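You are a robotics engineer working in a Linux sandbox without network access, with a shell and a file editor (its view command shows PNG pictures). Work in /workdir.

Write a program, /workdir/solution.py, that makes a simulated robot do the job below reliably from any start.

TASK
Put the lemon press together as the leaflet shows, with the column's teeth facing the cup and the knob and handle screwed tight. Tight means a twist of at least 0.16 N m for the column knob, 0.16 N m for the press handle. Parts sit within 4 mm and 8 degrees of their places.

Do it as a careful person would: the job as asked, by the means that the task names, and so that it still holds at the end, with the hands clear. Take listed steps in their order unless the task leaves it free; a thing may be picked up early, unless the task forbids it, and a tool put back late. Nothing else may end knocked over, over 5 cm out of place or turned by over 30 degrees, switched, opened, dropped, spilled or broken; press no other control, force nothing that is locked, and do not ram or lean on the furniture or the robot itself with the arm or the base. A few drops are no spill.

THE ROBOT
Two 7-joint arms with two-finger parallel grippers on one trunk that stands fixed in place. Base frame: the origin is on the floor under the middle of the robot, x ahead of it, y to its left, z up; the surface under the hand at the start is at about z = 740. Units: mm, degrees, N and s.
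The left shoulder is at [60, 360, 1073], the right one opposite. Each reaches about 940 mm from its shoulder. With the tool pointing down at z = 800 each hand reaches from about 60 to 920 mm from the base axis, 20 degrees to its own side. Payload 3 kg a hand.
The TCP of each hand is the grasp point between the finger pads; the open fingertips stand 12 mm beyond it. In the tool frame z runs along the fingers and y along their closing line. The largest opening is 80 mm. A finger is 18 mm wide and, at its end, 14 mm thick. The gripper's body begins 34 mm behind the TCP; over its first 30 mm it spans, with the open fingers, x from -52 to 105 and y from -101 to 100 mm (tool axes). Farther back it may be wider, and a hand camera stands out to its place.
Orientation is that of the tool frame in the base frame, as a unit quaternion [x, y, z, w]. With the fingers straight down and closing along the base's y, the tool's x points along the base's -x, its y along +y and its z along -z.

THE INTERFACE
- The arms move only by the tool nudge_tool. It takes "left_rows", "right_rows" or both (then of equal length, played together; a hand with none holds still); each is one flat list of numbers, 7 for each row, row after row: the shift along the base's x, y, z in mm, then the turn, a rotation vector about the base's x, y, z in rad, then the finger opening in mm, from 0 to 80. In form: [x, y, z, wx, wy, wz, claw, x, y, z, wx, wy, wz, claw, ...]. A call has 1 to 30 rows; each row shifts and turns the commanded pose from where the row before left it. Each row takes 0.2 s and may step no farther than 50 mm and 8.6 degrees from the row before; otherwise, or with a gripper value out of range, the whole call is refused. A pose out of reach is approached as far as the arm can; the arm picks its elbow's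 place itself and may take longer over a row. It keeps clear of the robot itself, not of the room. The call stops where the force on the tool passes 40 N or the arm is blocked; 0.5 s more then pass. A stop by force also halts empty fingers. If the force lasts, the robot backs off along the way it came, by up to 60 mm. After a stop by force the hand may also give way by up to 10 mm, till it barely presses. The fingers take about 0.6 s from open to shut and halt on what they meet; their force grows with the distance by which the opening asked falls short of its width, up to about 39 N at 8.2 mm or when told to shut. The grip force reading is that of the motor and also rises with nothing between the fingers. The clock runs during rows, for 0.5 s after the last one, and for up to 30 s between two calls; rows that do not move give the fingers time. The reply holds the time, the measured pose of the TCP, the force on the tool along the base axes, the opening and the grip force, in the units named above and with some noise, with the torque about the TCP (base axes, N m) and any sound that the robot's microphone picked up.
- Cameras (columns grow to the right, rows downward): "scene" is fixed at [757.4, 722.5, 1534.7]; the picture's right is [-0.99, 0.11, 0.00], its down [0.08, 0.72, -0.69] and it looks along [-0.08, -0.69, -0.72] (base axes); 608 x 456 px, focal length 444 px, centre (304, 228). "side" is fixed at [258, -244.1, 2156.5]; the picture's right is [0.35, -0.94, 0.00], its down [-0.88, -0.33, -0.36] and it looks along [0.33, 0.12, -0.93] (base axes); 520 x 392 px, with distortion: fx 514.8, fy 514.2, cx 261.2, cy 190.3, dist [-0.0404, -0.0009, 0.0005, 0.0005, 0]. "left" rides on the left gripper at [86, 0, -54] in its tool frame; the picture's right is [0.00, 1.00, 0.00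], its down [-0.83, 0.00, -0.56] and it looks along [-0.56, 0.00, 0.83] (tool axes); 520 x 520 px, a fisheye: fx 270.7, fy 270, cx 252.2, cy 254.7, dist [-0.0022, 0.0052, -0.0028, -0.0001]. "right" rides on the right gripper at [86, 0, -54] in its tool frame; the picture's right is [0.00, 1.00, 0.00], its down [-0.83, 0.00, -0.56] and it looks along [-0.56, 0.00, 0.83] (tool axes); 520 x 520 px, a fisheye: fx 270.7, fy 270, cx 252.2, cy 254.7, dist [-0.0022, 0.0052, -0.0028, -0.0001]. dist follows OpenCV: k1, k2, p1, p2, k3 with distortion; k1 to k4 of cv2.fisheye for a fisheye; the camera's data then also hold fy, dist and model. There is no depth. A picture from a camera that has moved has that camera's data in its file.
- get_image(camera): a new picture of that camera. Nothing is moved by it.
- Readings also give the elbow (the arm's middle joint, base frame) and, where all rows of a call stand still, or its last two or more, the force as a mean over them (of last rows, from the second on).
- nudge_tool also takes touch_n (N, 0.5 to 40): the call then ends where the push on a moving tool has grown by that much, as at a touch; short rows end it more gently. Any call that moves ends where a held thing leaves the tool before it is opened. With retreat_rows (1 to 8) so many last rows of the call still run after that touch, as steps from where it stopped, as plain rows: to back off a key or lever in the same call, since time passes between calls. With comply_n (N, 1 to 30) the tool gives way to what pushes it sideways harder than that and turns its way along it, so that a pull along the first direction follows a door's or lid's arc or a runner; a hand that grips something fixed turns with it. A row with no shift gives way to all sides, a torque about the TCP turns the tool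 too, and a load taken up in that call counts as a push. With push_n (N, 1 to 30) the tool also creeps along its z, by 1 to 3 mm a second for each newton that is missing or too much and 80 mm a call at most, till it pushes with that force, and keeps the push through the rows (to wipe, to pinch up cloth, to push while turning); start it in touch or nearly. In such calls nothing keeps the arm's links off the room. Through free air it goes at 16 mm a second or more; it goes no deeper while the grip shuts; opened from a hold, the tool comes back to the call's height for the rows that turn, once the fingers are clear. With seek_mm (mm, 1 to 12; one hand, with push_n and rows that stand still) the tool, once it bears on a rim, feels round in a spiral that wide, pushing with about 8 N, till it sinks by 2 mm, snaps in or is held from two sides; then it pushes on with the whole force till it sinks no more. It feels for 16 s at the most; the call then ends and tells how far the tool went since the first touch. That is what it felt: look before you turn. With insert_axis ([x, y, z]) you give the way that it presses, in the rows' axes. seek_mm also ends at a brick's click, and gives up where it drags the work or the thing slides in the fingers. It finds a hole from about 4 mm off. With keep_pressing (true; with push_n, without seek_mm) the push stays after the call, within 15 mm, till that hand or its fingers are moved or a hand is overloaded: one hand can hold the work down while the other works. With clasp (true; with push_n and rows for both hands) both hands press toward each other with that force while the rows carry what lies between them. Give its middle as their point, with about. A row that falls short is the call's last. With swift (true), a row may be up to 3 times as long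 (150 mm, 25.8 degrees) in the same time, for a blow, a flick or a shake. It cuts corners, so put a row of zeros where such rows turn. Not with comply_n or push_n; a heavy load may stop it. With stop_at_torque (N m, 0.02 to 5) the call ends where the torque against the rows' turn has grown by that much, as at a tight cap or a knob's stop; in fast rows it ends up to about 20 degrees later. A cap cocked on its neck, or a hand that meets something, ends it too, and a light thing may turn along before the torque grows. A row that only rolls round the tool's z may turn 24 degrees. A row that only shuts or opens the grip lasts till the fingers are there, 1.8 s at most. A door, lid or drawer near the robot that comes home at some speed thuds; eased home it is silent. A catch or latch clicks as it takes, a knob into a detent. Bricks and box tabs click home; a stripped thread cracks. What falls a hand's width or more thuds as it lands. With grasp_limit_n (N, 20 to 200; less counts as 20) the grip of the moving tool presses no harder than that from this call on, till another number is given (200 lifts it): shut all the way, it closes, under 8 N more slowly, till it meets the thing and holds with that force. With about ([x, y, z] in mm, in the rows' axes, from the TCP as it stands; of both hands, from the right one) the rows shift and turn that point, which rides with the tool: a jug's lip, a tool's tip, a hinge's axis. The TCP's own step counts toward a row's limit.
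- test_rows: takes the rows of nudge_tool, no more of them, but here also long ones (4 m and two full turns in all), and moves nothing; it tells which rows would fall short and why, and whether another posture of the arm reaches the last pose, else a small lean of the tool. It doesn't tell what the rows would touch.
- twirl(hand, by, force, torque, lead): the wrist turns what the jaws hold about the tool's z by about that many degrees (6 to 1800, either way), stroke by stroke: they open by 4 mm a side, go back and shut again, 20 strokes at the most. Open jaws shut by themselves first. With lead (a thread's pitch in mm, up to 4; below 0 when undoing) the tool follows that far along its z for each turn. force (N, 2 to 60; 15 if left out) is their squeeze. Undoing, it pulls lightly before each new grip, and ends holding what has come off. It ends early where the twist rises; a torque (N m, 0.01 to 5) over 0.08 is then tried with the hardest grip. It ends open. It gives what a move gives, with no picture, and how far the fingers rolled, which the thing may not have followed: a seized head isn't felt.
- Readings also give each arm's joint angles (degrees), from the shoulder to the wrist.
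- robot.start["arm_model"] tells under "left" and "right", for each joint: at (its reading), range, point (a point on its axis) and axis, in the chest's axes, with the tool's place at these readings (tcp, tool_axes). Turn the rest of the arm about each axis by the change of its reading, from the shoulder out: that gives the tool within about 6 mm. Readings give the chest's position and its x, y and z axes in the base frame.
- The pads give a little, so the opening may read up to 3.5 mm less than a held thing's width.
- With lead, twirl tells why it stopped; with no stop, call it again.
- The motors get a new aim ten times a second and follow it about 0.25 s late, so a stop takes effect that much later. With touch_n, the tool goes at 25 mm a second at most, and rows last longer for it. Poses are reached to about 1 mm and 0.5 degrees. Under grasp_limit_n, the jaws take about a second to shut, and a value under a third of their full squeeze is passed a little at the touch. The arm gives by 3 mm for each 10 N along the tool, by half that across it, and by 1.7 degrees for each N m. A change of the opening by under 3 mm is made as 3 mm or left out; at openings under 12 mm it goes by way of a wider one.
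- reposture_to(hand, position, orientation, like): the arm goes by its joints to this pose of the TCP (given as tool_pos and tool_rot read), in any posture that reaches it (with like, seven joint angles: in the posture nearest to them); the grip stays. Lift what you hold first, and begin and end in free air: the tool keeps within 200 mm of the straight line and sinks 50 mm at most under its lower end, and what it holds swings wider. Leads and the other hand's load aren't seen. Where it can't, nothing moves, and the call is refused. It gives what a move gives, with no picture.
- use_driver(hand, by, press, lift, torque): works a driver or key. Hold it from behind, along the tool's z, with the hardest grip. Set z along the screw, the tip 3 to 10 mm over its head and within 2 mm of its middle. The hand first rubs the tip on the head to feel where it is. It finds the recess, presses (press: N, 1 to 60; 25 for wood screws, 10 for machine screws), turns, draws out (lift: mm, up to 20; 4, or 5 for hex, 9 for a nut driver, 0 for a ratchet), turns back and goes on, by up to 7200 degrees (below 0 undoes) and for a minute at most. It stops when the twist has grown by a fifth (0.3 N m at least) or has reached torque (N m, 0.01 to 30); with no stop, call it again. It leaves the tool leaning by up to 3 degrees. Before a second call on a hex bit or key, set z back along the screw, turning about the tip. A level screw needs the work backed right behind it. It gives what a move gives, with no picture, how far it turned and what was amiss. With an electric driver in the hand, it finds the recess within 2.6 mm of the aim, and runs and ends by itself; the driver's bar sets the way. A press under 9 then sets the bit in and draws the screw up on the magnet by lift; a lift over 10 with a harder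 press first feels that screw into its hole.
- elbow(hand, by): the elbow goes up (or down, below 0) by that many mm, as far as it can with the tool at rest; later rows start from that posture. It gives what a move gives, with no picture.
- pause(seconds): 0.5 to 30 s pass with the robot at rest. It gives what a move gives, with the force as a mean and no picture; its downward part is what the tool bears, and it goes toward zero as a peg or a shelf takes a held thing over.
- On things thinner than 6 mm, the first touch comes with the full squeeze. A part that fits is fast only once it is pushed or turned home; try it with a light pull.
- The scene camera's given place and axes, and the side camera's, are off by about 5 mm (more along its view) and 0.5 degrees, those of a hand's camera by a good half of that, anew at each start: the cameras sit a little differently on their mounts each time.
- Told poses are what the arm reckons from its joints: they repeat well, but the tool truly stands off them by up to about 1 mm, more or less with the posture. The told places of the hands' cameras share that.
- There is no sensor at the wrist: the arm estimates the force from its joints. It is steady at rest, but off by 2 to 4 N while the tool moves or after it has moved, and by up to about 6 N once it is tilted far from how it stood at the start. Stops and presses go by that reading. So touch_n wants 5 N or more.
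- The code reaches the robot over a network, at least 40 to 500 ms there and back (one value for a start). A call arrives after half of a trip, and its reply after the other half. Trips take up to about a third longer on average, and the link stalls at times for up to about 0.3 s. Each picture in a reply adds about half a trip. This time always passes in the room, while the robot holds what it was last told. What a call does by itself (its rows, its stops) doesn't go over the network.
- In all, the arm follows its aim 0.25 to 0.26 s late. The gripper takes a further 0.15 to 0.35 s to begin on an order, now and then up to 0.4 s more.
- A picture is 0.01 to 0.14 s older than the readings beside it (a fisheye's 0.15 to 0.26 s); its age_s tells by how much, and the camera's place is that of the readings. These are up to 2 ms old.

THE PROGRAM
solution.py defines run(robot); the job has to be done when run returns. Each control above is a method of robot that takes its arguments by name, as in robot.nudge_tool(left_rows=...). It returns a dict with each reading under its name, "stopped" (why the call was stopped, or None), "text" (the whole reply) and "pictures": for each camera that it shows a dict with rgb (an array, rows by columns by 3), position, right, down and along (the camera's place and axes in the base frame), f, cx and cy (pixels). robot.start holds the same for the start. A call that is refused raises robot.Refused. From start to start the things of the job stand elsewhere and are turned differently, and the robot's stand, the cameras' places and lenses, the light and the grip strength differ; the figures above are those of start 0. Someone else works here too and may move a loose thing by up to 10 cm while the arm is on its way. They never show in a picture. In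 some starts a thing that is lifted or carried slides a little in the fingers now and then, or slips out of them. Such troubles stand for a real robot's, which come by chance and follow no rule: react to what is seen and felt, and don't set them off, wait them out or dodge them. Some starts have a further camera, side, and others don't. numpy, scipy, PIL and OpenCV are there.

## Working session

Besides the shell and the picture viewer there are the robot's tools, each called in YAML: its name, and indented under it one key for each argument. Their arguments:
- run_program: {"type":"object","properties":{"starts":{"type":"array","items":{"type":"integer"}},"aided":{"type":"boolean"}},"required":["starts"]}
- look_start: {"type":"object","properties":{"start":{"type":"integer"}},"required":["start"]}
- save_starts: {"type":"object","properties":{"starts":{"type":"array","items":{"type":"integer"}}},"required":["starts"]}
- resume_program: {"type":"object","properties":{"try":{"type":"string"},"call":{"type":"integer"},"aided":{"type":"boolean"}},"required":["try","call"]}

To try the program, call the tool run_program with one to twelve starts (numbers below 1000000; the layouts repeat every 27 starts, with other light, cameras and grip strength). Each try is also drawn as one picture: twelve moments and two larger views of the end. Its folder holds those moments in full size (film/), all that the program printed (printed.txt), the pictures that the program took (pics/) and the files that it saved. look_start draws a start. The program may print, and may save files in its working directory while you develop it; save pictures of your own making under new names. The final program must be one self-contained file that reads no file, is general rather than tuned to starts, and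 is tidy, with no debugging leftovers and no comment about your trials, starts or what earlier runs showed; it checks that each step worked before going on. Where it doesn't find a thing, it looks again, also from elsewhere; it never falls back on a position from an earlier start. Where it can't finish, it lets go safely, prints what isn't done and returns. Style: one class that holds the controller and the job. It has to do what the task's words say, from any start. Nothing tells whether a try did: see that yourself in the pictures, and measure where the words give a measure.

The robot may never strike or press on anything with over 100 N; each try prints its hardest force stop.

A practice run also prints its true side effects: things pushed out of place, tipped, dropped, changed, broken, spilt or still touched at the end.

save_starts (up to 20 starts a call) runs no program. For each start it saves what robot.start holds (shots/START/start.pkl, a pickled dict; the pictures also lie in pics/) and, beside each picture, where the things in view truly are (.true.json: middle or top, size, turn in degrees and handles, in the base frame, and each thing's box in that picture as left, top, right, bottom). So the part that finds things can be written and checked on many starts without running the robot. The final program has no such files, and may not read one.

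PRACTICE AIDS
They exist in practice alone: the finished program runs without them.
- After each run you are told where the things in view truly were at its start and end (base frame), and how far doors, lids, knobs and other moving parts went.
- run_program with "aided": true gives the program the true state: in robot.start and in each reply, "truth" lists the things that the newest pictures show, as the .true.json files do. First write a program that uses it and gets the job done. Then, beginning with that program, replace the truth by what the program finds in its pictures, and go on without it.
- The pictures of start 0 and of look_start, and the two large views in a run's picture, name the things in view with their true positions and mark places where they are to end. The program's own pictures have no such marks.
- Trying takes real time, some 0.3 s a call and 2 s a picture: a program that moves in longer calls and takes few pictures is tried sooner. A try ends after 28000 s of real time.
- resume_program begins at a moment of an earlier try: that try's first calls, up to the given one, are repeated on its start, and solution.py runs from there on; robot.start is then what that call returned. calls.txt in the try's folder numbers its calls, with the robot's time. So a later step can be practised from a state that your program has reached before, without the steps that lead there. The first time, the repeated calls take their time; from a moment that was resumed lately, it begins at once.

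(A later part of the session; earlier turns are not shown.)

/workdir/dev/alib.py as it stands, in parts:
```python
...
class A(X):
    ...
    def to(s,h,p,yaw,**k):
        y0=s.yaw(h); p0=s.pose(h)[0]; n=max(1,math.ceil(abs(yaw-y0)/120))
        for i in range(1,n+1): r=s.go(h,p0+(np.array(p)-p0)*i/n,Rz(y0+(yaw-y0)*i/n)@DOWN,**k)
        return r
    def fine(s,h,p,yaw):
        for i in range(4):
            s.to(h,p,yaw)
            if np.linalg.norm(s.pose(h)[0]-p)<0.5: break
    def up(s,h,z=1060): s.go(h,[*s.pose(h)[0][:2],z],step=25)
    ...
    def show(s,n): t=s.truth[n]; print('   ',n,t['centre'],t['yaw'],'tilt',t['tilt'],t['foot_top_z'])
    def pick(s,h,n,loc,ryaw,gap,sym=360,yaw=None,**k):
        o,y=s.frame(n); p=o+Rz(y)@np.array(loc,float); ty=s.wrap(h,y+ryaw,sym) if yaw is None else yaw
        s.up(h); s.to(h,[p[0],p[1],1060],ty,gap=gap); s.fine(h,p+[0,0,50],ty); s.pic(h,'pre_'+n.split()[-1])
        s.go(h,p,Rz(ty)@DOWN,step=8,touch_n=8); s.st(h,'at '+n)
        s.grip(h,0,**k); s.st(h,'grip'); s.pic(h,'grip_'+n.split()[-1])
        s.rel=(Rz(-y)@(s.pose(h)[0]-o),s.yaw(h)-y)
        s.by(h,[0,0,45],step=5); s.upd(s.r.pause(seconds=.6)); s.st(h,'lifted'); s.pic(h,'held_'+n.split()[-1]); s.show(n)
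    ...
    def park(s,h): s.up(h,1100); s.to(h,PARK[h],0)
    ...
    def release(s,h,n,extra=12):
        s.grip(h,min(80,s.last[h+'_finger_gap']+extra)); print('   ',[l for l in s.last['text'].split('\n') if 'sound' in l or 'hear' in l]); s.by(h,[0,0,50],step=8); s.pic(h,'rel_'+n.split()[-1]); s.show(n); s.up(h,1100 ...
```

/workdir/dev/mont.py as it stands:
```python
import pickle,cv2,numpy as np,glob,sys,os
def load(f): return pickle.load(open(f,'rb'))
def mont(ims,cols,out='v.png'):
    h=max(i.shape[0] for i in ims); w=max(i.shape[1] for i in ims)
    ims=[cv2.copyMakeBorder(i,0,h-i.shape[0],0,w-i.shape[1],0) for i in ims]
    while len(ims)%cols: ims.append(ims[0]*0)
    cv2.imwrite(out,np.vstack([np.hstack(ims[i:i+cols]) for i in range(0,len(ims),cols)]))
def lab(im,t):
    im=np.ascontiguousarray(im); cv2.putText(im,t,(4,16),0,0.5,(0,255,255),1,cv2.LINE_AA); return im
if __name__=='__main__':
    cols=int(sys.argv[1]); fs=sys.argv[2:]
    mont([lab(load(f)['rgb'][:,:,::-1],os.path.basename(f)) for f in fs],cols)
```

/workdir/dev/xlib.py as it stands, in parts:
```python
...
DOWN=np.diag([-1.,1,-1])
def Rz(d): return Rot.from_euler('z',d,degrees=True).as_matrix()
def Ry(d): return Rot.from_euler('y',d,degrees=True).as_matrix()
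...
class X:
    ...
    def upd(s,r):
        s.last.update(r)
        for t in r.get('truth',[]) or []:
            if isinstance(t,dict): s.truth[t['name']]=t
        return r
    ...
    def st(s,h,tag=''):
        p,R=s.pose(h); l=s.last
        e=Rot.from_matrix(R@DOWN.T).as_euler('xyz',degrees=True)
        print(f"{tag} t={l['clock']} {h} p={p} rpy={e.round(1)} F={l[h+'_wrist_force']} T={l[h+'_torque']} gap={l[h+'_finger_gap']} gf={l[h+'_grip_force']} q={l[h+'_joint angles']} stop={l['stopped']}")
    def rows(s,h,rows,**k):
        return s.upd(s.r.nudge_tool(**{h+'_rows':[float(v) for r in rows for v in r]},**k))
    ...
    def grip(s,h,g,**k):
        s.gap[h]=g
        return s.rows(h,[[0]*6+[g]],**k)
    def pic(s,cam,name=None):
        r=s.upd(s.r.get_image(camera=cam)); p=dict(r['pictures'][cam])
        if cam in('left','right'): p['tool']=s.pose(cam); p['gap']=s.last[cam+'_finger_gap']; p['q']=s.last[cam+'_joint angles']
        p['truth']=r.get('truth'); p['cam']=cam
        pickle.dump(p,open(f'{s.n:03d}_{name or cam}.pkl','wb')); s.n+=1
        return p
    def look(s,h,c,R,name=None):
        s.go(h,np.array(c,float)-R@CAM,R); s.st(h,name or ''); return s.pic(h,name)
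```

```bash
cd /workdir && sed -n 120,330p tab.txt | cut -c1-90 | awk '{printf "%s%s", $0, (NR%2?" | ":"\n")}'; cat dev/e5.py dev/e6.py dev/e7.py | head -120
```

```text
   10 [916, 148, 776] [120, 170, 72] 109 0 [740, 812]  |    11 [774, -19, 776] [120, 170, 72] -93 0 [740, 812] 
   12 [701, 13, 776] [120, 170, 72] 88 0 [740, 812]  |    13 [704, 13, 776] [120, 170, 72] 98 0 [740, 812] 
   14 [736, 68, 776] [120, 170, 72] -90 0 [740, 812]  |    15 [912, 135, 776] [120, 170, 72] 94 0 [740, 812] 
   16 [733, -21, 776] [120, 170, 72] -92 0 [740, 812]  |    17 [720, 50, 776] [120, 170, 72] -88 0 [740, 812] 
   18 [757, 133, 776] [120, 170, 72] -62 0 [740, 812]  |    19 [706, 72, 776] [120, 170, 72] 68 0 [740, 812] 
   20 [727, 48, 776] [120, 170, 72] -91 0 [740, 812]  |    21 [665, -23, 776] [120, 170, 72] 97 0 [740, 812] 
   22 [696, 68, 776] [120, 170, 72] -98 0 [740, 812]  |    23 [709, -20, 776] [120, 170, 72] -86 0 [740, 812] 
   24 [754, 83, 776] [120, 170, 72] -92 0 [740, 812]  |    25 [756, 7, 776] [120, 170, 72] -62 0 [740, 812] 
   26 [745, 80, 776] [120, 170, 72] -90 0 [740, 812]  | press handle
   0 [889, 64, 833] [26, 26, 115] -115 0 [776, 891]  |    1 [836, 317, 833] [26, 26, 115] -93 0 [776, 891] 
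   2 [795, 194, 833] [26, 26, 115] -80 0 [776, 891]  |    3 [830, 271, 833] [26, 26, 115] -68 0 [776, 891] 
   4 [756, 273, 833] [26, 26, 115] -102 0 [776, 891]  |    5 [889, 193, 833] [26, 26, 115] -85 0 [776, 891] 
   6 [896, 87, 833] [26, 26, 115] -79 0 [776, 891]  |    7 [809, 191, 833] [26, 26, 115] -104 0 [776, 891] 
   8 [827, 201, 833] [26, 26, 115] -110 0 [776, 891]  |    9 [797, 193, 833] [26, 26, 115] -96 0 [776, 891] 
   10 [800, 306, 833] [26, 26, 115] -92 0 [776, 891]  |    11 [801, 282, 833] [26, 26, 115] -70 0 [776, 891] 
   12 [780, 220, 833] [26, 26, 115] -83 0 [776, 891]  |    13 [778, 198, 833] [26, 26, 115] -98 0 [776, 891] 
   14 [903, 306, 833] [26, 26, 115] -55 0 [776, 891]  |    15 [805, 290, 833] [26, 26, 115] -90 0 [776, 891] 
   16 [872, 168, 833] [26, 26, 115] -119 0 [776, 891]  |    17 [782, 253, 833] [26, 26, 115] -95 0 [776, 891] 
   18 [813, 291, 833] [26, 26, 115] -90 0 [776, 891]  |    19 [764, 255, 833] [26, 26, 115] -98 0 [776, 891] 
   20 [888, 169, 833] [26, 26, 115] -83 0 [776, 891]  |    21 [809, 242, 833] [26, 26, 115] -76 0 [776, 891] 
   22 [798, 319, 833] [26, 26, 115] -99 0 [776, 891]  |    23 [945, 161, 833] [26, 26, 115] -71 0 [776, 891] 
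   24 [941, 192, 833] [26, 26, 115] -81 0 [776, 891]  |    25 [763, 167, 833] [26, 26, 115] -102 0 [776, 891] 
   26 [826, 292, 833] [26, 26, 115] -103 0 [776, 891]  | press head
   0 [686, -234, 763] [87, 123, 47] 161 0 [740, 787]  |    1 [675, -59, 763] [87, 123, 47] 72 0 [740, 787] 
   2 [641, -209, 763] [87, 123, 47] -97 0 [740, 787]  |    3 [656, -149, 763] [87, 123, 47] 168 0 [740, 787] 
   4 [745, -109, 763] [87, 123, 47] 109 0 [740, 787]  |    5 [681, -275, 763] [87, 123, 47] 99 0 [740, 787] 
   6 [648, -174, 763] [87, 123, 47] -89 0 [740, 787]  |    7 [633, -165, 763] [87, 123, 47] -171 0 [740, 787] 
   8 [648, -185, 763] [87, 123, 47] -69 0 [740, 787]  |    9 [629, -351, 763] [87, 123, 47] -22 0 [740, 787] 
   10 [597, -55, 763] [87, 123, 47] -177 0 [740, 787]  |    11 [704, -179, 763] [87, 123, 47] -159 0 [740, 787] 
   12 [699, -216, 763] [87, 123, 47] 78 0 [740, 787]  |    13 [657, -215, 763] [87, 123, 47] 176 0 [740, 787] 
   14 [693, -138, 763] [87, 123, 47] 123 0 [740, 787]  |    15 [716, -31, 763] [87, 123, 47] -164 0 [740, 787] 
   16 [745, -246, 763] [87, 123, 47] -17 0 [740, 787]  |    17 [643, -112, 763] [87, 123, 47] -25 0 [740, 787] 
   18 [671, -69, 763] [87, 123, 47] 43 0 [740, 787]  |    19 [786, -112, 763] [87, 123, 47] 86 0 [740, 787] 
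   20 [679, -133, 763] [87, 123, 47] -6 0 [740, 787]  |    21 [759, -236, 763] [87, 123, 47] 138 0 [740, 787] 
   22 [693, -113, 763] [87, 123, 47] -86 0 [740, 787]  |    23 [616, -208, 763] [87, 123, 47] -87 0 [740, 787] 
   24 [701, -132, 763] [87, 123, 47] 96 0 [740, 787]  |    25 [653, -200, 763] [87, 123, 47] -106 0 [740, 787] 
   26 [662, -156, 763] [87, 123, 47] 179 0 [740, 787]  | press leaflet
   0 [976, -304, 873] [420, 193, 265] -88 0 [740, 1005]  |    3 [966, -229, 873] [420, 193, 265] -89 0 [740, 1005] 
   6 [972, -294, 873] [420, 193, 265] -88 0 [740, 1005]  |    7 [979, -291, 873] [420, 193, 265] -90 0 [740, 1005] 
   12 [984, -280, 873] [420, 193, 265] -90 0 [740, 1005]  |    14 [970, -158, 873] [420, 193, 265] -90 0 [740, 1005] 
   15 [984, -180, 873] [420, 193, 265] -90 0 [740, 1005]  |    16 [959, -242, 873] [420, 193, 265] -88 0 [740, 1005] 
   19 [984, -180, 873] [420, 193, 265] -90 0 [740, 1005]  |    20 [967, -230, 873] [420, 193, 265] -90 0 [740, 1005] 
   22 [981, -203, 873] [420, 193, 265] -91 0 [740, 1005]  |    24 [924, -232, 873] [420, 193, 265] -94 0 [740, 1005] 
return spring |    0 [756, 394, 758] [36, 36, 36] 61 0 [740, 776] 
   1 [788, 228, 758] [36, 36, 36] 22 0 [740, 776]  |    2 [839, 93, 758] [36, 36, 36] 30 0 [740, 776] 
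   3 [826, 180, 758] [36, 36, 36] -72 0 [740, 776]  |    4 [866, 346, 758] [36, 36, 36] 80 0 [740, 776] 
   5 [642, 315, 758] [36, 36, 36] -139 0 [740, 776]  |    6 [737, 383, 758] [36, 36, 36] -85 0 [740, 776] 
   7 [910, 98, 758] [36, 36, 36] 107 0 [740, 776]  |    8 [822, 98, 758] [36, 36, 36] 18 0 [740, 776] 
   9 [661, 338, 758] [36, 36, 36] 136 0 [740, 776]  |    10 [693, -18, 758] [36, 36, 36] -140 0 [740, 776] 
   11 [616, -52, 758] [36, 36, 36] 63 0 [740, 776]  |    12 [871, -9, 758] [36, 36, 36] 169 0 [740, 776] 
   13 [731, 373, 758] [36, 36, 36] -38 0 [740, 776]  |    14 [755, 196, 758] [36, 36, 36] 34 0 [740, 776] 
   15 [652, 162, 758] [36, 36, 36] -12 0 [740, 776]  |    16 [586, 338, 758] [36, 36, 36] -70 0 [740, 776] 
   17 [910, 203, 758] [36, 36, 36] 68 0 [740, 776]  |    18 [920, 312, 758] [36, 36, 36] 54 0 [740, 776] 
   19 [904, 280, 758] [36, 36, 36] -49 0 [740, 776]  |    20 [781, 160, 758] [36, 36, 36] 6 0 [740, 776] 
   21 [809, -68, 758] [36, 36, 36] 139 0 [740, 776]  |    22 [763, 198, 758] [36, 36, 36] -127 0 [740, 776] 
   23 [829, 343, 758] [36, 36, 36] -139 0 [740, 776]  |    24 [746, 280, 758] [36, 36, 36] 42 0 [740, 776] 
   25 [837, 361, 758] [36, 36, 36] 80 0 [740, 776]  |    26 [903, 193, 758] [36, 36, 36] 26 0 [740, 776] 
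ring arm |    0 [665, 130, 753] [92, 134, 26] 74 0 [740, 766] 
   1 [659, 297, 753] [92, 134, 26] -132 0 [740, 766]  |    2 [631, 222, 753] [92, 134, 26] 118 0 [740, 766] 
   3 [623, 293, 753] [92, 134, 26] 25 0 [740, 766]  |    4 [626, 312, 753] [92, 134, 26] 92 0 [740, 766] 
   5 [673, 141, 753] [92, 134, 26] -19 0 [740, 766]  |    6 [695, 236, 753] [92, 134, 26] -52 0 [740, 766] 
   7 [659, 268, 753] [92, 134, 26] -148 0 [740, 766]  |    8 [712, 236, 753] [92, 134, 26] -3 0 [740, 766] 
   9 [645, 204, 753] [92, 134, 26] 74 0 [740, 766]  |    10 [653, 226, 753] [92, 134, 26] -172 0 [740, 766] 
   11 [637, 292, 753] [92, 134, 26] 156 0 [740, 766]  |    12 [637, 270, 753] [92, 134, 26] -153 0 [740, 766] 
   13 [649, 204, 753] [92, 134, 26] -18 0 [740, 766]  |    14 [685, 313, 753] [92, 134, 26] -82 0 [740, 766] 
   15 [670, 281, 753] [92, 134, 26] 101 0 [740, 766]  |    16 [710, 227, 753] [92, 134, 26] 81 0 [740, 766] 
   17 [652, 227, 753] [92, 134, 26] -159 0 [740, 766]  |    18 [673, 356, 753] [92, 134, 26] 96 0 [740, 766] 
   19 [635, 280, 753] [92, 134, 26] -160 0 [740, 766]  |    20 [651, 212, 753] [92, 134, 26] -34 0 [740, 766] 
   21 [625, 170, 753] [92, 134, 26] 127 0 [740, 766]  |    22 [645, 264, 753] [92, 134, 26] 95 0 [740, 766] 
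   23 [738, 191, 753] [92, 134, 26] 34 0 [740, 766]  |    24 [803, 421, 753] [92, 134, 26] 110 0 [740, 766] 
   25 [619, 222, 753] [92, 134, 26] 130 0 [740, 766]  |    26 [648, 280, 753] [92, 134, 26] 131 0 [740, 766] 
strainer cone |    0 [815, -142, 758] [74, 74, 36] 98 0 [740, 776] 
   1 [720, -202, 758] [74, 74, 36] -55 0 [740, 776]  |    2 [773, -224, 758] [74, 74, 36] -63 0 [740, 776] 
   3 [779, -137, 758] [74, 74, 36] -138 0 [740, 776]  |    4 [883, 117, 758] [74, 74, 36] -36 0 [740, 776] 
   5 [808, -194, 758] [74, 74, 36] 78 0 [740, 776]  |    6 [767, -198, 758] [74, 74, 36] -175 0 [740, 776] 
   7 [798, -156, 758] [74, 74, 36] -1 0 [740, 776]  |    8 [805, -176, 758] [74, 74, 36] -150 0 [740, 776] 
   9 [759, -133, 758] [74, 74, 36] 69 0 [740, 776]  |    10 [785, -28, 758] [74, 74, 36] 1 0 [740, 776] 
   11 [903, 132, 758] [74, 74, 36] 2 0 [740, 776]  |    12 [791, -374, 758] [74, 74, 36] 13 0 [740, 776] 
   13 [783, -132, 758] [74, 74, 36] 9 0 [740, 776]  |    14 [900, 184, 758] [74, 74, 36] -177 0 [740, 776] 
   15 [774, -235, 758] [74, 74, 36] 13 0 [740, 776]  |    16 [796, -435, 758] [74, 74, 36] 91 0 [740, 776] 
   17 [782, -140, 758] [74, 74, 36] 73 0 [740, 776]  |    18 [810, -73, 758] [74, 74, 36] -22 0 [740, 776] 
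   19 [894, 125, 758] [74, 74, 36] 31 0 [740, 776]  |    20 [791, -170, 758] [74, 74, 36] -99 0 [740, 776] 
   21 [838, 102, 758] [74, 74, 36] -81 0 [740, 776]  |    22 [820, -193, 758] [74, 74, 36] 100 0 [740, 776] 
   23 [750, -184, 758] [74, 74, 36] -18 0 [740, 776]  |    24 [635, 235, 758] [74, 74, 36] 33 0 [740, 776] 
   25 [780, -243, 758] [74, 74, 36] -175 0 [740, 776]  |    26 [809, -55, 758] [74, 74, 36] 121 0 [740, 776] 
tap arm |    8 [630, 880, 750] [189, 30, 20] -82 0 [740, 760] 
toothed column |    0 [921, 132, 847] [28, 28, 202] -25 0 [746, 948] 
   1 [840, 392, 847] [28, 28, 202] -3 0 [746, 948]  |    2 [782, 268, 847] [28, 28, 202] 10 0 [746, 948] 
   3 [802, 340, 847] [28, 28, 202] 22 0 [746, 948]  |    4 [772, 346, 847] [28, 28, 202] -12 0 [746, 948] 
   5 [882, 268, 847] [28, 28, 202] 5 0 [746, 948]  |    6 [882, 161, 847] [28, 28, 202] 11 0 [746, 948] 
   7 [827, 264, 847] [28, 28, 202] -14 0 [746, 948]  |    8 [852, 272, 847] [28, 28, 202] -20 0 [746, 948] 
   9 [805, 267, 847] [28, 28, 202] -6 0 [746, 948]  |    10 [803, 381, 847] [28, 28, 202] -2 0 [746, 948] 
   11 [776, 352, 847] [28, 28, 202] 20 0 [746, 948]  |    12 [771, 294, 847] [28, 28, 202] 7 0 [746, 948] 
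   13 [789, 272, 847] [28, 28, 202] -8 0 [746, 948]  |    14 [859, 368, 847] [28, 28, 202] 35 0 [746, 948] 
   15 [805, 365, 847] [28, 28, 202] 0 0 [746, 948]  |    16 [909, 234, 847] [28, 28, 202] -29 0 [746, 948] 
   17 [789, 328, 847] [28, 28, 202] -5 0 [746, 948]  |    18 [813, 366, 847] [28, 28, 202] 0 0 [746, 948] 
   19 [775, 330, 847] [28, 28, 202] -8 0 [746, 948]  |    20 [879, 243, 847] [28, 28, 202] 7 0 [746, 948] 
   21 [790, 315, 847] [28, 28, 202] 14 0 [746, 948]  |    22 [809, 393, 847] [28, 28, 202] -9 0 [746, 948] 
   23 [921, 232, 847] [28, 28, 202] 19 0 [746, 948]  |    24 [929, 266, 847] [28, 28, 202] 9 0 [746, 948] 
   25 [778, 240, 847] [28, 28, 202] -12 0 [746, 948]  |    26 [843, 365, 847] [28, 28, 202] -13 0 [746, 948] 
OFF={'press foot':(0,45),'ring arm':(0,51),'juice funnel':(-11.5,0),'press head':(-10.5,43.5)}
PARK={'left':[520,400,1080],'right':[520,-400,1080]}
class A(X):
    def frame(s,n):
        t=s.truth[n]; R=Rz(t['yaw']); o=np.array(t['centre'])+R@[*OFF.get(n,(0,0)),0]; o[2]=t['foot_top_z'][0]; return o,t['yaw']
    def yaw(s,h):
        if not hasattr(s,'yw'): s.yw={'left':0,'right':0}
        R=s.pose(h)[1]@DOWN.T; y=np.degrees(np.arctan2(R[1,0],R[0,0])); q=s.last[h+'_joint angles'][6]
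        ref=(q-15) if h=='left' else (15-q)
        return y+360*round((ref-y)/360)
    def to(s,h,p,yaw,**k):
        y0=s.yaw(h); p0=s.pose(h)[0]; n=max(1,math.ceil(abs(yaw-y0)/120))
        for i in range(1,n+1): r=s.go(h,p0+(np.array(p)-p0)*i/n,Rz(y0+(yaw-y0)*i/n)@DOWN,**k)
        return r
    def fine(s,h,p,yaw):
        for i in range(4):
            s.to(h,p,yaw)
            if np.linalg.norm(s.pose(h)[0]-p)<0.5: break
    def up(s,h,z=1060): s.go(h,[*s.pose(h)[0][:2],z],step=25)
    def wrap(s,h,y,sym=360):
        c=-50 if h=='left' else 50
        if sym<360: c=0
        return y+sym*round((c-y)/sym)
    def show(s,n): t=s.truth[n]; print('   ',n,t['centre'],t['yaw'],'tilt',t['tilt'],t['foot_top_z'])
    def pick(s,h,n,loc,ryaw,gap,sym=360,yaw=None,**k):
        o,y=s.frame(n); p=o+Rz(y)@np.array(loc,float); ty=s.wrap(h,y+ryaw,sym) if yaw is None else yaw
        s.up(h); s.to(h,[p[0],p[1],1060],ty,gap=gap); s.fine(h,p+[0,0,50],ty); s.pic(h,'pre_'+n.split()[-1])
        s.go(h,p,Rz(ty)@DOWN,step=8,touch_n=8); s.st(h,'at '+n)
        s.grip(h,0,**k); s.st(h,'grip'); s.pic(h,'grip_'+n.split()[-1])
        s.rel=(Rz(-y)@(s.pose(h)[0]-o),s.yaw(h)-y)
        s.by(h,[0,0,45],step=5); s.upd(s.r.pause(seconds=.6)); s.st(h,'lifted'); s.pic(h,'held_'+n.split()[-1]); s.show(n)
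    def side(s,h,n,c):
        o='left' if h=='right' else 'right'; sg=1 if o=='right' else -1
        R=Rz(90*sg)@Ry(-30)@DOWN
        s.look(o,np.array(c)+[0,-sg*300,20],R,'side_'+n)
    def park(s,h): s.up(h,1100); s.to(h,PARK[h],0)
    def place(s,h,n,o,y,hover,depth,free=False,safe=1060,**k):
        rp,ry=s.rel
        if free: ty=y; y=ty-ry
        else: ty=s.wrap(h,y+ry)
        p=np.array(o,float)+Rz(y)@rp
        s.up(h,safe); s.to(h,[p[0],p[1],safe],ty,step=25); s.fine(h,p+[0,0,hover],ty); s.st(h,'hover'); s.pic(h,'hover_'+n.split()[-1]); s.show(n)
        r=s.go(h,p+[0,0,-depth],Rz(ty)@DOWN,step=3,touch_n=7); s.st(h,f'down aim {p}'); s.pic(h,'down_'+n.split()[-1]); s.show(n)
    def release(s,h,n,extra=12):
        s.grip(h,min(80,s.last[h+'_finger_gap']+extra)); print('   ',[l for l in s.last['text'].split('\n') if 'sound' in l or 'hear' in l]); s.by(h,[0,0,50],step=8); s.pic(h,'rel_'+n.split()[-1]); s.show(n); s.up(h,1100)
def run(robot):
    x=A(robot); T=x.truth
    x.park('right')
    x.pick('left','press foot',(0,0,55),90,60,sym=180)
    x.rel=(x.rel[0],x.rel[1])
    p=np.array([710,20,740.]); ty=x.yaw('left')+(-90-x.frame('press foot')[1])
    x.to('left',[710,20,810],ty,step=10); x.by('left',[0,0,-20],step=2,touch_n=15); x.release('left','press foot')
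    o,y=x.frame('press foot'); Rf=Rz(y)
    n='juice cup'; x.pick('left',n,(0,0,38),0,80,yaw=0); x.place('left',n,o+Rf@[0,-72,12],0,15,4,free=True); x.release('left',n)
    n='toothed column'; x.pick('left',n,(0,0,176),90,40,sym=180)
    x.up('left',1060); x.to('left',[650,20,1060],0); x.side('left','col',[650,20,950]); x.park('right')
    x.place('left',n,o+[0,0,12],y,70,14); x.release('left',n)
    n='ring arm'; x.pick('left',n,(41,-72,13),90,30)
    x.place('left',n,o+[0,0,90],y,135,10); x.release('left',n); x.park('left')
    n='juice funnel'; x.pick('right',n,(54,0,45),0,35,sym=180)
    x.up('right',1000); x.to('right',[600,-20,1000],0); x.side('right','funnel',[600,-20,960]); x.park('left')
    x.place('right',n,o+Rf@[0,-72,75],y,50,15); x.release('right',n)
def snd(x): print('   ',[l for l in x.last['text'].split('\n') if not l.startswith(('left_','right_','chest','clock'))])
def side(x,o,c,name,d=260,tilt=40):
    sg=1 if o=='right' else -1
    x.grip(o,80); x.look(o,np.array(c)+[0,-sg*d,0],Rz(90*sg)@Ry(-tilt)@DOWN,'side_'+name)
def run(robot):
    x=A(robot); T=x.truth
    x.park('right'); x.grip('left',80); x.grip('right',80); x.pic('right'); x.pic('left'); x.pic('scene')
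    o,y=np.array([710,20,740.]),-90; Rf=Rz(y)
    n='strainer cone'; x.pick('right',n,(0,0,23),0,60,yaw=0)
    x.place('right',n,o+Rf@[0,-70,105],0,30,15,free=True); x.release('right',n,6); x.park('right')
    n='return spring'; x.pick('left',n,(0,0,36),0,55,yaw=-90)
    x.place('left',n,o+Rf@[0,0,121+27],0,75,0,free=True); x.release('left',n,8); x.park('left')
    n='press head'; x.pick('right',n,(0,-30,37),90,35)
    x.up('right',1040); x.to('right',[620,-60,1040],0); side(x,'left',[620,-60,990],'head');x.to('right',[620,-60,1040],90); x.pic('left','side_head'); x.park('left')
    x.place('right',n,o+Rf@[0,0,157],y,65,10); x.release('right',n,8)
    n='column knob'; x.pick('right',n,(0,0,15),0,50,yaw=0)
    x.up('right',1040); x.to('right',[620,-60,1060],0); side(x,'left',[620,-60,1000],'knob',200,56); x.park('left')
    x.place('right',n,o+Rf@[0,0,212],0,12,12,free=True)
    side(x,'left',[710,20,950],'knob_on',280); x.park('left')
    for by in (90,360,720):
        x.upd(robot.twirl(hand='right',by=by,force=20,torque=0.22,lead=1.25)); snd(x); x.st('right','twirl'); x.pic('right','twirl'); x.show(n)
    x.release('right',n,8); x.park('right')
    n='press handle'; x.pick('left',n,(0,0,100),0,45,yaw=0)
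    x.up('left',1060); x.to('left',[620,60,1100],0); side(x,'right',[620,60,970],'handle',200,56); x.park('right')
    x.place('left',n,o+Rf@[40,0,202],0,15,12,free=True,safe=1090)
    x.grip('left',33); x.upd(robot.pause(seconds=2)); x.pic('left','free'); x.show(n)
    for by in (90,360,720):
        x.upd(robot.twirl(hand='left',by=by,force=20,torque=0.22,lead=1.25)); snd(x); x.st('left','twirl'); x.pic('left','twirl'); x.show(n)
    x.release('left',n,8); x.park('left')
def snd(x): print('   ',[l for l in x.last['text'].split('\n') if not l.startswith(('left_','right_','chest','clock'))])
def side(x,o,c,name,d=260,tilt=40):
    sg=1 if o=='right' else -1
    x.grip(o,80); x.look(o,np.array(c)+[0,-sg*d,0],Rz(90*sg)@Ry(-tilt)@DOWN,'side_'+name)

def run(robot):
    x=A(robot); T=x.truth
    x.grip('left',80); x.grip('right',80); x.pic('right'); x.pic('left'); x.pic('scene')
    o,y=np.array([710,20,740.]),-90; Rf=Rz(y)
    n='return spring'; x.pick('left',n,(0,0,36),0,55,yaw=80)
    x.place('left',n,o+Rf@[0,0,121+34],0,70,0,free=True); x.release('left',n,8); x.park('left')
    side(x,'left',[710,20,950],'spring',200,30); x.park('left')
    n='press head'; x.pick('right',n,(0,-30,37),90,35)
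    x.place('right',n,o+Rf@[0,0,157],y,65,10); x.release('right',n,8); x.park('right')
    side(x,'right',[710,20,980],'head',200,30); x.park('right')
    n='column knob'; x.pick('right',n,(0,0,15),0,50,yaw=0)
    x.place('right',n,o+Rf@[0,0,212],0,12,12,free=True)
    for by in (1440,720,360):
        x.upd(robot.twirl(hand='right',by=by,force=20,torque=0.22,lead=1.25)); snd(x); x.st('right','twirl'); x.pic('right','twirl'); x.show(n)
    x.release('right',n,8); x.park('right')
    n='press handle'; x.pick('left',n,(0,0,100),0,45,yaw=0)
    x.place('left',n,o+Rf@[40,0,202],0,15,12,free=True,safe=1090)
    x.grip('left',80); x.upd(robot.pause(seconds=5)); x.pic('left','free'); x.show(n)
    x.grip('left',36)
    for by in (1440,720,360):
        x.upd(robot.twirl(hand='left',by=by,force=20,torque=0.22,lead=1.25)); snd(x); x.st('left','twirl'); x.pic('left','twirl'); x.show(n)
    x.release('left',n,8); x.park('left')
    side(x,'left',[710,20,980],'done',200,30); x.park('left')
    side(x,'right',[710,20,980],'done',220,30); x.park('right')
```

View /workdir/start0/pics/000_scene.png

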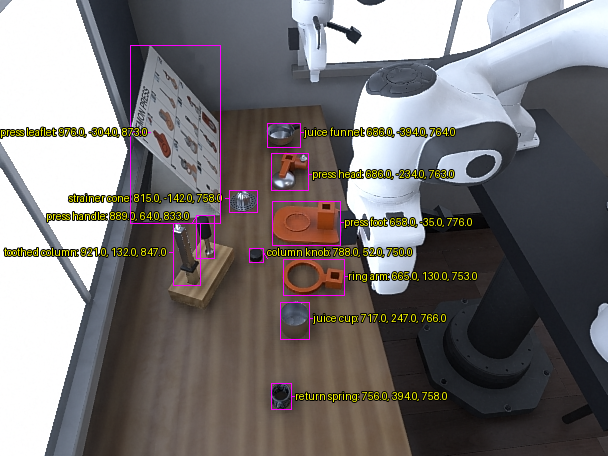

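```bash
cd /workdir && ls runs/005_start0/*.pkl | xargs -n1 basename | tr '\n' ' '; echo; ls runs/006_start4/*.pkl | xargs -n1 basename | tr '\n' ' '; echo; ls runs/008_start3/*.pkl | xargs -n1 basename | tr '\n' ' '; echo;  ls runs/010_start3/*.pkl | xargs -n1 basename | tr '\n' ' '; echo; ls runs/011_start3/*.pkl | xargs -n1 basename | tr '\n' ' '; python3 dev/mont.py 3 runs/005_start0/000* runs/005_start0/004* runs/005_start0/009* runs/005_start0/012* runs/005_start0/016* runs/005_start0/022*
```

```text
000_funnel_y-70.pkl 001_funnel_y0.pkl 002_funnel_y70.pkl 003_funnel_top.pkl 004_head_y-90.pkl 005_head_y-30.pkl 006_head_y30.pkl 007_head_y90.pkl 008_head_top.pkl 009_cone_y40.pkl 010_cone_y0.pkl 011_cone_top.pkl 012_foot_y-70.pkl 013_foot_y0.pkl 014_foot_y70.pkl 015_foot_top.pkl 016_spring_y60.pkl 017_spring_y0.pkl 018_spring_top.pkl 019_cup_y60.pkl 020_cup_y0.pkl 021_cup_top.pkl 022_arm_y70.pkl 023_arm_y0.pkl 024_arm_y-70.pkl 025_arm_top.pkl 026_knob_y0.pkl 027_knob_top.pkl 
000_grip_side.pkl 001_grip_front.pkl 002_grip_45.pkl 003_grip_back.pkl 004_grip_back0.pkl 005_closed.pkl 006_g30.pkl 007_col_a.pkl 008_col_b.pkl 009_col_c.pkl 010_col_d.pkl 011_col_e.pkl 012_han_a.pkl 013_han_b.pkl 
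000_pre_foot.pkl 001_grip_foot.pkl 002_held_foot.pkl 003_rel_foot.pkl 004_pre_cup.pkl 005_grip_cup.pkl 006_held_cup.pkl 007_hover_cup.pkl 008_down_cup.pkl 009_rel_cup.pkl 010_pre_column.pkl 011_grip_column.pkl 012_held_column.pkl 013_side_col.pkl 014_hover_column.pkl 015_down_column.pkl 016_rel_column.pkl 017_pre_arm.pkl 018_grip_arm.pkl 019_held_arm.pkl 020_hover_arm.pkl 021_down_arm.pkl 022_rel_arm.pkl 023_pre_funnel.pkl 024_grip_funnel.pkl 025_held_funnel.pkl 026_side_funnel.pkl 027_hover_funnel.pkl 028_down_funnel.pkl 029_rel_funnel.pkl 
000_right.pkl 001_left.pkl 002_scene.pkl 003_pre_cone.pkl 004_grip_cone.pkl 005_held_cone.pkl 006_hover_cone.pkl 007_down_cone.pkl 008_rel_cone.pkl 009_pre_spring.pkl 010_grip_spring.pkl 011_held_spring.pkl 012_hover_spring.pkl 013_down_spring.pkl 014_rel_spring.pkl 015_pre_head.pkl 016_grip_head.pkl 017_held_head.pkl 018_side_head.pkl 019_side_head.pkl 020_hover_head.pkl 021_down_head.pkl 022_rel_head.pkl 023_pre_knob.pkl 024_grip_knob.pkl 025_held_knob.pkl 026_side_knob.pkl 027_hover_knob.pkl 028_down_knob.pkl 029_side_knob_on.pkl 030_twirl.pkl 031_twirl.pkl 032_twirl.pkl 033_rel_knob.pkl 034_pre_handle.pkl 035_grip_handle.pkl 036_held_handle.pkl 037_side_handle.pkl 038_hover_handle.pkl 039_down_handle.pkl 040_free.pkl 041_twirl.pkl 042_twirl.pkl 043_twirl.pkl 044_rel_handle.pkl 
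000_right.pkl 001_left.pkl 002_scene.pkl 003_pre_spring.pkl 004_grip_spring.pkl 005_held_spring.pkl 006_hover_spring.pkl 007_down_spring.pkl 008_rel_spring.pkl 009_side_spring.pkl 010_pre_head.pkl 011_grip_head.pkl 012_held_head.pkl 013_hover_head.pkl 014_down_head.pkl 015_rel_head.pkl 016_side_head.pkl 017_pre_knob.pkl 018_grip_knob.pkl 019_held_knob.pkl 020_hover_knob.pkl 021_down_knob.pkl 022_twirl.pkl 023_twirl.pkl 024_twirl.pkl 025_rel_knob.pkl 026_pre_handle.pkl 027_grip_handle.pkl 028_held_handle.pkl 029_hover_handle.pkl 030_down_handle.pkl 031_free.pkl 032_twirl.pkl 033_twirl.pkl 034_twirl.pkl 035_rel_handle.pkl 036_side_done.pkl 037_side_done.pkl 
```

View /workdir/v.png

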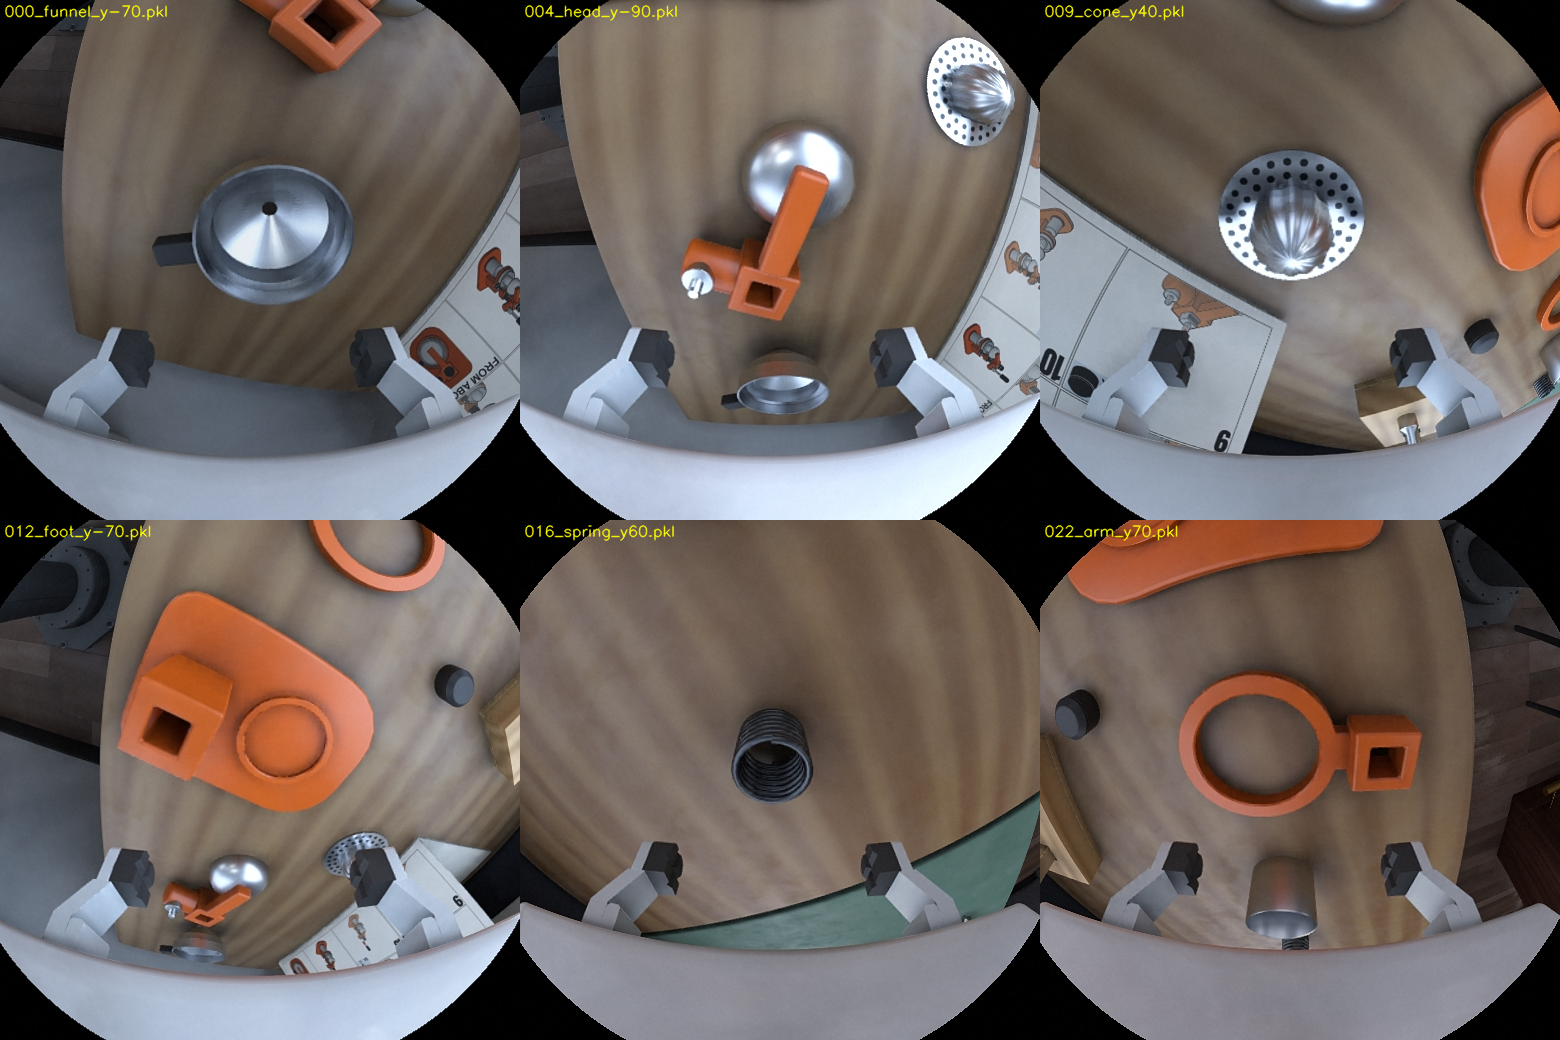

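```bash
cd /workdir && cat runs/011_start3/printed.txt | cut -c1-330 | tail -60; grep -n "twirl" runs/011_start3/calls.txt | cut -c1-200; wc -l runs/011_start3/calls.txt; head -5 runs/011_start3/calls.txt | cut -c1-200
```

```text
    return spring [826.0, 181.0, 803.0] -72.0 tilt 0 [785.0, 821.0]
hover t=290.1 left p=[ 709.7   20.6 1000.4] rpy=[-0.2 -0.2  0.1] F=[-1.0, 0.0, -1.1] T=[0.11, -0.13, -0.03] gap=35.0 gf=39.0 q=[21.3, 37.6, 8.8, 74.7, -5.7, 67.9, 30.5] stop=None
    return spring [710.0, 20.0, 982.0] -152.0 tilt 1 [964.0, 1000.0]
down aim [710.17927307  20.13364567 930.7       ] t=295.8 left p=[709.9  20.  930.6] rpy=[0.2 0.1 0.1] F=[0.1, 0.6, -0.3] T=[-0.1, 0.04, 0.24] gap=35.0 gf=39.0 q=[21.6, 41.8, 8.2, 77.9, -6.5, 60.9, 31.0] stop=None
    return spring [711.0, 20.0, 913.0] -152.0 tilt 0 [895.0, 931.0]
    []
    return spring [709.0, 20.0, 880.0] -152.0 tilt 2 [862.0, 899.0]
side_spring t=309.4 left p=[709.8 117.  946.2] rpy=[ -0.3 -29.8 -90.3] F=[-0.6, -0.4, -0.8] T=[0.0, -0.09, 0.09] gap=80.1 gf=0.1 q=[8.1, 30.6, 8.2, 97.9, 33.5, 49.1, -97.1] stop=None
at press head t=323.5 right p=[ 663.2 -164.5  777.8] rpy=[   0.2    0.  -101.8] F=[0.3, 0.6, 1.9] T=[-0.11, -0.04, 0.17] gap=35.3 gf=0.1 q=[33.3, 41.6, -15.6, 106.3, 18.3, 34.4, 108.1] stop=None
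grip t=324.8 right p=[ 663.1 -164.5  777.4] rpy=[   0.2    0.  -101.8] F=[-1.0, 0.1, 3.9] T=[-0.38, 0.06, 0.07] gap=17.8 gf=38.9 q=[33.3, 41.7, -15.6, 106.3, 18.3, 34.3, 108.1] stop=None
lifted t=328.7 right p=[ 663.  -164.6  822.4] rpy=[   0.    -0.2 -101.8] F=[0.3, 0.5, -3.7] T=[-0.1, -0.09, -0.05] gap=17.8 gf=39.1 q=[34.8, 36.4, -17.6, 107.6, 16.3, 38.6, 109.4] stop=None
    press head [657.0, -150.0, 808.0] 168.0 tilt 0 [785.0, 832.0]
hover t=338.5 right p=[680.5  19.6 999.8] rpy=[-0.1  0.   0.1] F=[-0.6, 0.2, -3.7] T=[-0.02, -0.21, 0.01] gap=17.8 gf=39.3 q=[35.5, 36.4, -5.5, 76.4, 3.4, 67.5, 29.6] stop=None
    press head [667.0, 9.0, 986.0] -90.0 tilt 0 [962.0, 1010.0]
down aim [680.18511481  19.66747917 934.4       ] t=344.4 right p=[680.9  19.5 935.5] rpy=[-0.  -0.2  0.2] F=[-0.3, 2.3, -3.7] T=[-0.04, -0.1, 0.13] gap=17.8 gf=38.8 q=[35.3, 39.7, -5.0, 80.5, 3.6, 59.7, 29.4] stop=stopped in row 25 (right hand): the force on the tool changed by as much as was asked; the commanded pose now lies 
    press head [667.0, 9.0, 921.0] -90.0 tilt 1 [897.0, 946.0]
    []
    press head [667.0, 10.0, 920.0] -90.0 tilt 2 [894.0, 946.0]
side_head t=358.7 right p=[710.9 -80.  976.7] rpy=[ -0.  -30.   90.2] F=[-1.0, 0.0, 0.1] T=[-0.12, -0.5, 0.1] gap=80.1 gf=0.1 q=[24.8, 30.0, -8.3, 94.0, 41.6, 54.1, -96.8] stop=None
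at column knob t=373.6 right p=[ 611.9 -265.9  754.8] rpy=[-0.  -0.2  0.3] F=[0.8, 1.0, 1.8] T=[-0.16, -0.16, 0.13] gap=50.0 gf=0.0 q=[18.5, 35.3, -7.7, 122.5, 11.4, 22.7, 1.3] stop=None
grip t=375.5 right p=[ 612.  -266.   754.9] rpy=[-0.  -0.2  0.3] F=[0.8, 0.9, 1.8] T=[-0.15, -0.16, 0.15] gap=29.0 gf=39.3 q=[18.5, 35.3, -7.7, 122.5, 11.4, 22.7, 1.3] stop=None
lifted t=379.4 right p=[ 612.4 -266.   799.5] rpy=[-0.  -0.2  0.3] F=[0.4, 0.3, 0.8] T=[-0.09, -0.24, 0.13] gap=29.0 gf=39.6 q=[19.6, 29.0, -9.2, 124.2, 9.7, 27.2, 2.5] stop=None
    column knob [614.0, -267.0, 795.0] 6.0 tilt 0 [785.0, 805.0]
hover t=389.5 right p=[709.5  19.3 978.7] rpy=[ 0.5 -0.3 -0.5] F=[0.4, 0.9, 1.0] T=[-0.22, -0.2, 0.15] gap=29.0 gf=39.0 q=[33.4, 42.7, -4.8, 68.9, 3.7, 68.0, 28.9] stop=None
    column knob [711.0, 18.0, 973.0] 8.0 tilt 0 [963.0, 984.0]
down aim [708.99401803  19.00601797 966.9       ] t=391.7 right p=[708.2  19.5 964.9] rpy=[0.1 0.2 0. ] F=[-1.4, 2.0, 2.2] T=[-0.3, -0.12, 0.13] gap=29.0 gf=38.9 q=[33.4, 43.7, -4.6, 69.2, 3.6, 67.4, 28.6] stop=stopped in row 7 (right hand): the force on the tool changed by as much as was asked; the commanded pose now lies on th
    column knob [710.0, 19.0, 960.0] 9.0 tilt 0 [950.0, 970.0]
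    ['fingers rolled: 980.0', 'strokes: 6']
twirl t=456.7 right p=[708.6  20.8 959.9] rpy=[  0.8   0.7 -80.2] F=[-0.1, 1.2, 0.6] T=[-0.19, -0.4, -0.08] gap=45.1 gf=0.0 q=[37.7, 43.7, -10.8, 70.8, 8.6, 65.3, 106.4] stop=None
    column knob [709.0, 20.0, 956.0] 111.0 tilt 1 [946.0, 967.0]
    ['fingers rolled: 720.0', 'strokes: 5']
twirl t=510.3 right p=[708.3  20.2 956.6] rpy=[  1.1   0.8 -80.2] F=[0.5, 0.5, 1.1] T=[-0.04, -0.31, 0.14] gap=45.1 gf=0.1 q=[37.1, 43.4, -9.8, 71.8, 7.9, 64.2, 106.8] stop=None
    column knob [709.0, 19.0, 954.0] 112.0 tilt 1 [944.0, 964.0]
    ['fingers rolled: 360.0', 'strokes: 3']
twirl t=540.5 right p=[708.2  19.4 955.2] rpy=[  0.9   0.6 -80.5] F=[-1.8, 0.9, 0.6] T=[-0.17, -0.32, -0.01] gap=45.1 gf=0.1 q=[37.0, 43.6, -9.8, 71.7, 7.7, 64.3, 107.2] stop=None
    column knob [709.0, 19.0, 953.0] 113.0 tilt 1 [942.0, 963.0]
    []
    column knob [709.0, 19.0, 953.0] 113.0 tilt 1 [942.0, 963.0]
at press handle t=561.5 left p=[830.5 270.7 876.8] rpy=[0.  0.3 0.1] F=[-0.8, 0.3, 0.9] T=[0.18, -0.09, 0.14] gap=45.1 gf=0.1 q=[4.8, 56.1, 3.0, 60.3, -2.7, 64.0, 7.8] stop=None
grip t=562.8 left p=[830.6 270.7 876.5] rpy=[-0.1  0.3  0.1] F=[-0.8, 0.2, 0.8] T=[0.17, -0.1, 0.16] gap=24.8 gf=38.7 q=[4.8, 56.1, 3.0, 60.4, -2.7, 63.9, 7.8] stop=None
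lifted t=566.7 left p=[830.7 270.8 921.3] rpy=[0.  0.3 0.1] F=[-0.7, 0.1, -0.4] T=[0.1, -0.14, 0.0] gap=24.8 gf=38.8 q=[4.8, 53.0, 3.1, 59.1, -2.6, 68.2, 7.7] stop=None
    press handle [830.0, 271.0, 879.0] -68.0 tilt 0 [821.0, 936.0]
hover t=575.8 left p=[ 710.6  -20.2 1058.2] rpy=[-0.   0.3 -0.3] F=[-1.0, -0.1, -0.8] T=[0.18, -0.1, 0.07] gap=24.8 gf=38.7 q=[26.2, 42.7, 7.0, 57.3, -4.6, 80.6, 31.8] stop=None
    press handle [710.0, -20.0, 1015.0] -68.0 tilt 0 [958.0, 1073.0]
down aim [ 710.5994006   -20.30119581 1042.5       ] t=578.2 left p=[ 710.6  -20.9 1045. ] rpy=[-0.   0.3 -0.3] F=[-0.2, -0.9, 0.9] T=[0.23, -0.04, 0.09] gap=24.8 gf=39.2 q=[26.2, 42.7, 7.0, 59.2, -4.6, 78.7, 31.9] stop=stopped in row 8 (left hand): the force on the tool changed by as much as was asked; the commanded pose now li
    press handle [710.0, -21.0, 1002.0] -68.0 tilt 0 [945.0, 1060.0]
    press handle [918.0, 189.0, 753.0] -46.0 tilt 90 [736.0, 770.0]
    ['fingers rolled: 0.0', 'strokes: 0', 'stopped: the jaws are shut, and hold nothing']
twirl t=590.8 left p=[ 710.5  -20.9 1045. ] rpy=[ 0.3 -0.   0.1] F=[-0.1, -0.6, 0.3] T=[0.23, -0.06, 0.04] gap=0.0 gf=12.3 q=[26.4, 42.5, 6.8, 59.6, -4.9, 78.3, 32.5] stop=the jaws are shut, and hold nothing
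    press handle [918.0, 189.0, 753.0] -46.0 tilt 90 [736.0, 770.0]
    ['fingers rolled: 0.0', 'strokes: 0', 'stopped: the jaws are shut, and hold nothing']
twirl t=593.2 left p=[ 710.5  -20.9 1045. ] rpy=[ 0.3 -0.   0.1] F=[-0.1, -0.6, 0.3] T=[0.22, -0.09, 0.05] gap=0.0 gf=11.8 q=[26.4, 42.5, 6.8, 59.6, -4.9, 78.3, 32.5] stop=the jaws are shut, and hold nothing
    press handle [918.0, 189.0, 753.0] -46.0 tilt 90 [736.0, 770.0]
    ['fingers rolled: 0.0', 'strokes: 0', 'stopped: the jaws are shut, and hold nothing']
twirl t=595.5 left p=[ 710.5  -20.9 1045. ] rpy=[ 0.3 -0.   0.1] F=[-0.1, -0.6, 0.3] T=[0.23, -0.08, 0.06] gap=0.0 gf=12.5 q=[26.4, 42.5, 6.8, 59.6, -4.9, 78.3, 32.5] stop=the jaws are shut, and hold nothing
    press handle [918.0, 189.0, 753.0] -46.0 tilt 90 [736.0, 770.0]
    []
    press handle [918.0, 189.0, 753.0] -46.0 tilt 90 [736.0, 770.0]
side_done t=608.7 left p=[710.5 118.7 976.5] rpy=[ -0.2 -29.8 -90.4] F=[0.9, -0.2, -0.5] T=[0.02, 0.07, -0.03] gap=79.4 gf=0.2 q=[10.6, 28.0, 4.8, 97.0, 34.4, 52.7, -96.5] stop=None
side_done t=618.7 right p=[710.1 -98.4 976.7] rpy=[  0.2 -30.1  90.3] F=[-1.2, -0.5, -0.3] T=[-0.1, -0.42, 0.07] gap=80.1 gf=0.0 q=[22.3, 29.1, -7.2, 95.3, 41.0, 54.7, -98.1] stop=None
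257:257 456.7 s twirl
259:259 510.3 s twirl
261:261 540.5 s twirl
294:294 590.8 s twirl
296:296 593.2 s twirl
298:298 595.5 s twirl
315 runs/011_start3/calls.txt
1 1.4 s nudge_tool
2 3.3 s nudge_tool
3 4.2 s nudge_tool
4 6.2 s nudge_tool
5 8.0 s nudge_tool
```

```bash
cd /workdir && cat > dev/e8.py <<'EOF'
def snd(x): print('   ',[l for l in x.last['text'].split('\n') if not l.startswith(('left_','right_','chest','clock'))])
def side(x,o,c,name,d=260,tilt=40):
    sg=1 if o=='right' else -1
    x.grip(o,80); x.look(o,np.array(c)+[0,-sg*d,0],Rz(90*sg)@Ry(-tilt)@DOWN,'side_'+name)

def run(robot):
    x=A(robot); T=x.truth
    x.pic('scene'); x.pic('left'); x.pic('right')
    n='column knob'
    for by in (720,):
        x.upd(robot.twirl(hand='right',by=by,force=20,torque=0.22,lead=1.25)); snd(x); x.st('right','twirl'); x.pic('right','twirl'); x.show(n)
    x.grip('right',0); x.st('right','shut')
    for i in range(6):
        x.rows('right',[[0,0,0,0,0,-np.radians(2),0]]+[[0]*7]*3); x.st('right','turn'); snd(x)
        if abs(x.last['right_torque'][2]-0.1)>0.45: break
    x.grip('right',45); x.st('right','open'); x.pic('right'); x.show(n)
    x.release('right',n,8); x.park('right')
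    n='press handle'; x.pick('left',n,(0,0,100),0,45,yaw=0)
    x.up('left',1090); x.to('left',[708.3,-20.5,1090],0); x.fine('left',np.array([708.3,-20.5,1052]),0); x.st('left','hover'); x.pic('left','hover'); x.show(n)
    side(x,'right',[710,-20,960],'handle',150,56)
    x.by('left',[0,0,-16],step=1,touch_n=6); x.st('left','down'); x.pic('right','down'); x.show(n)
EOF
cat dev/xlib.py dev/alib.py dev/e8.py > solution.py
```

```text
(no output)
```

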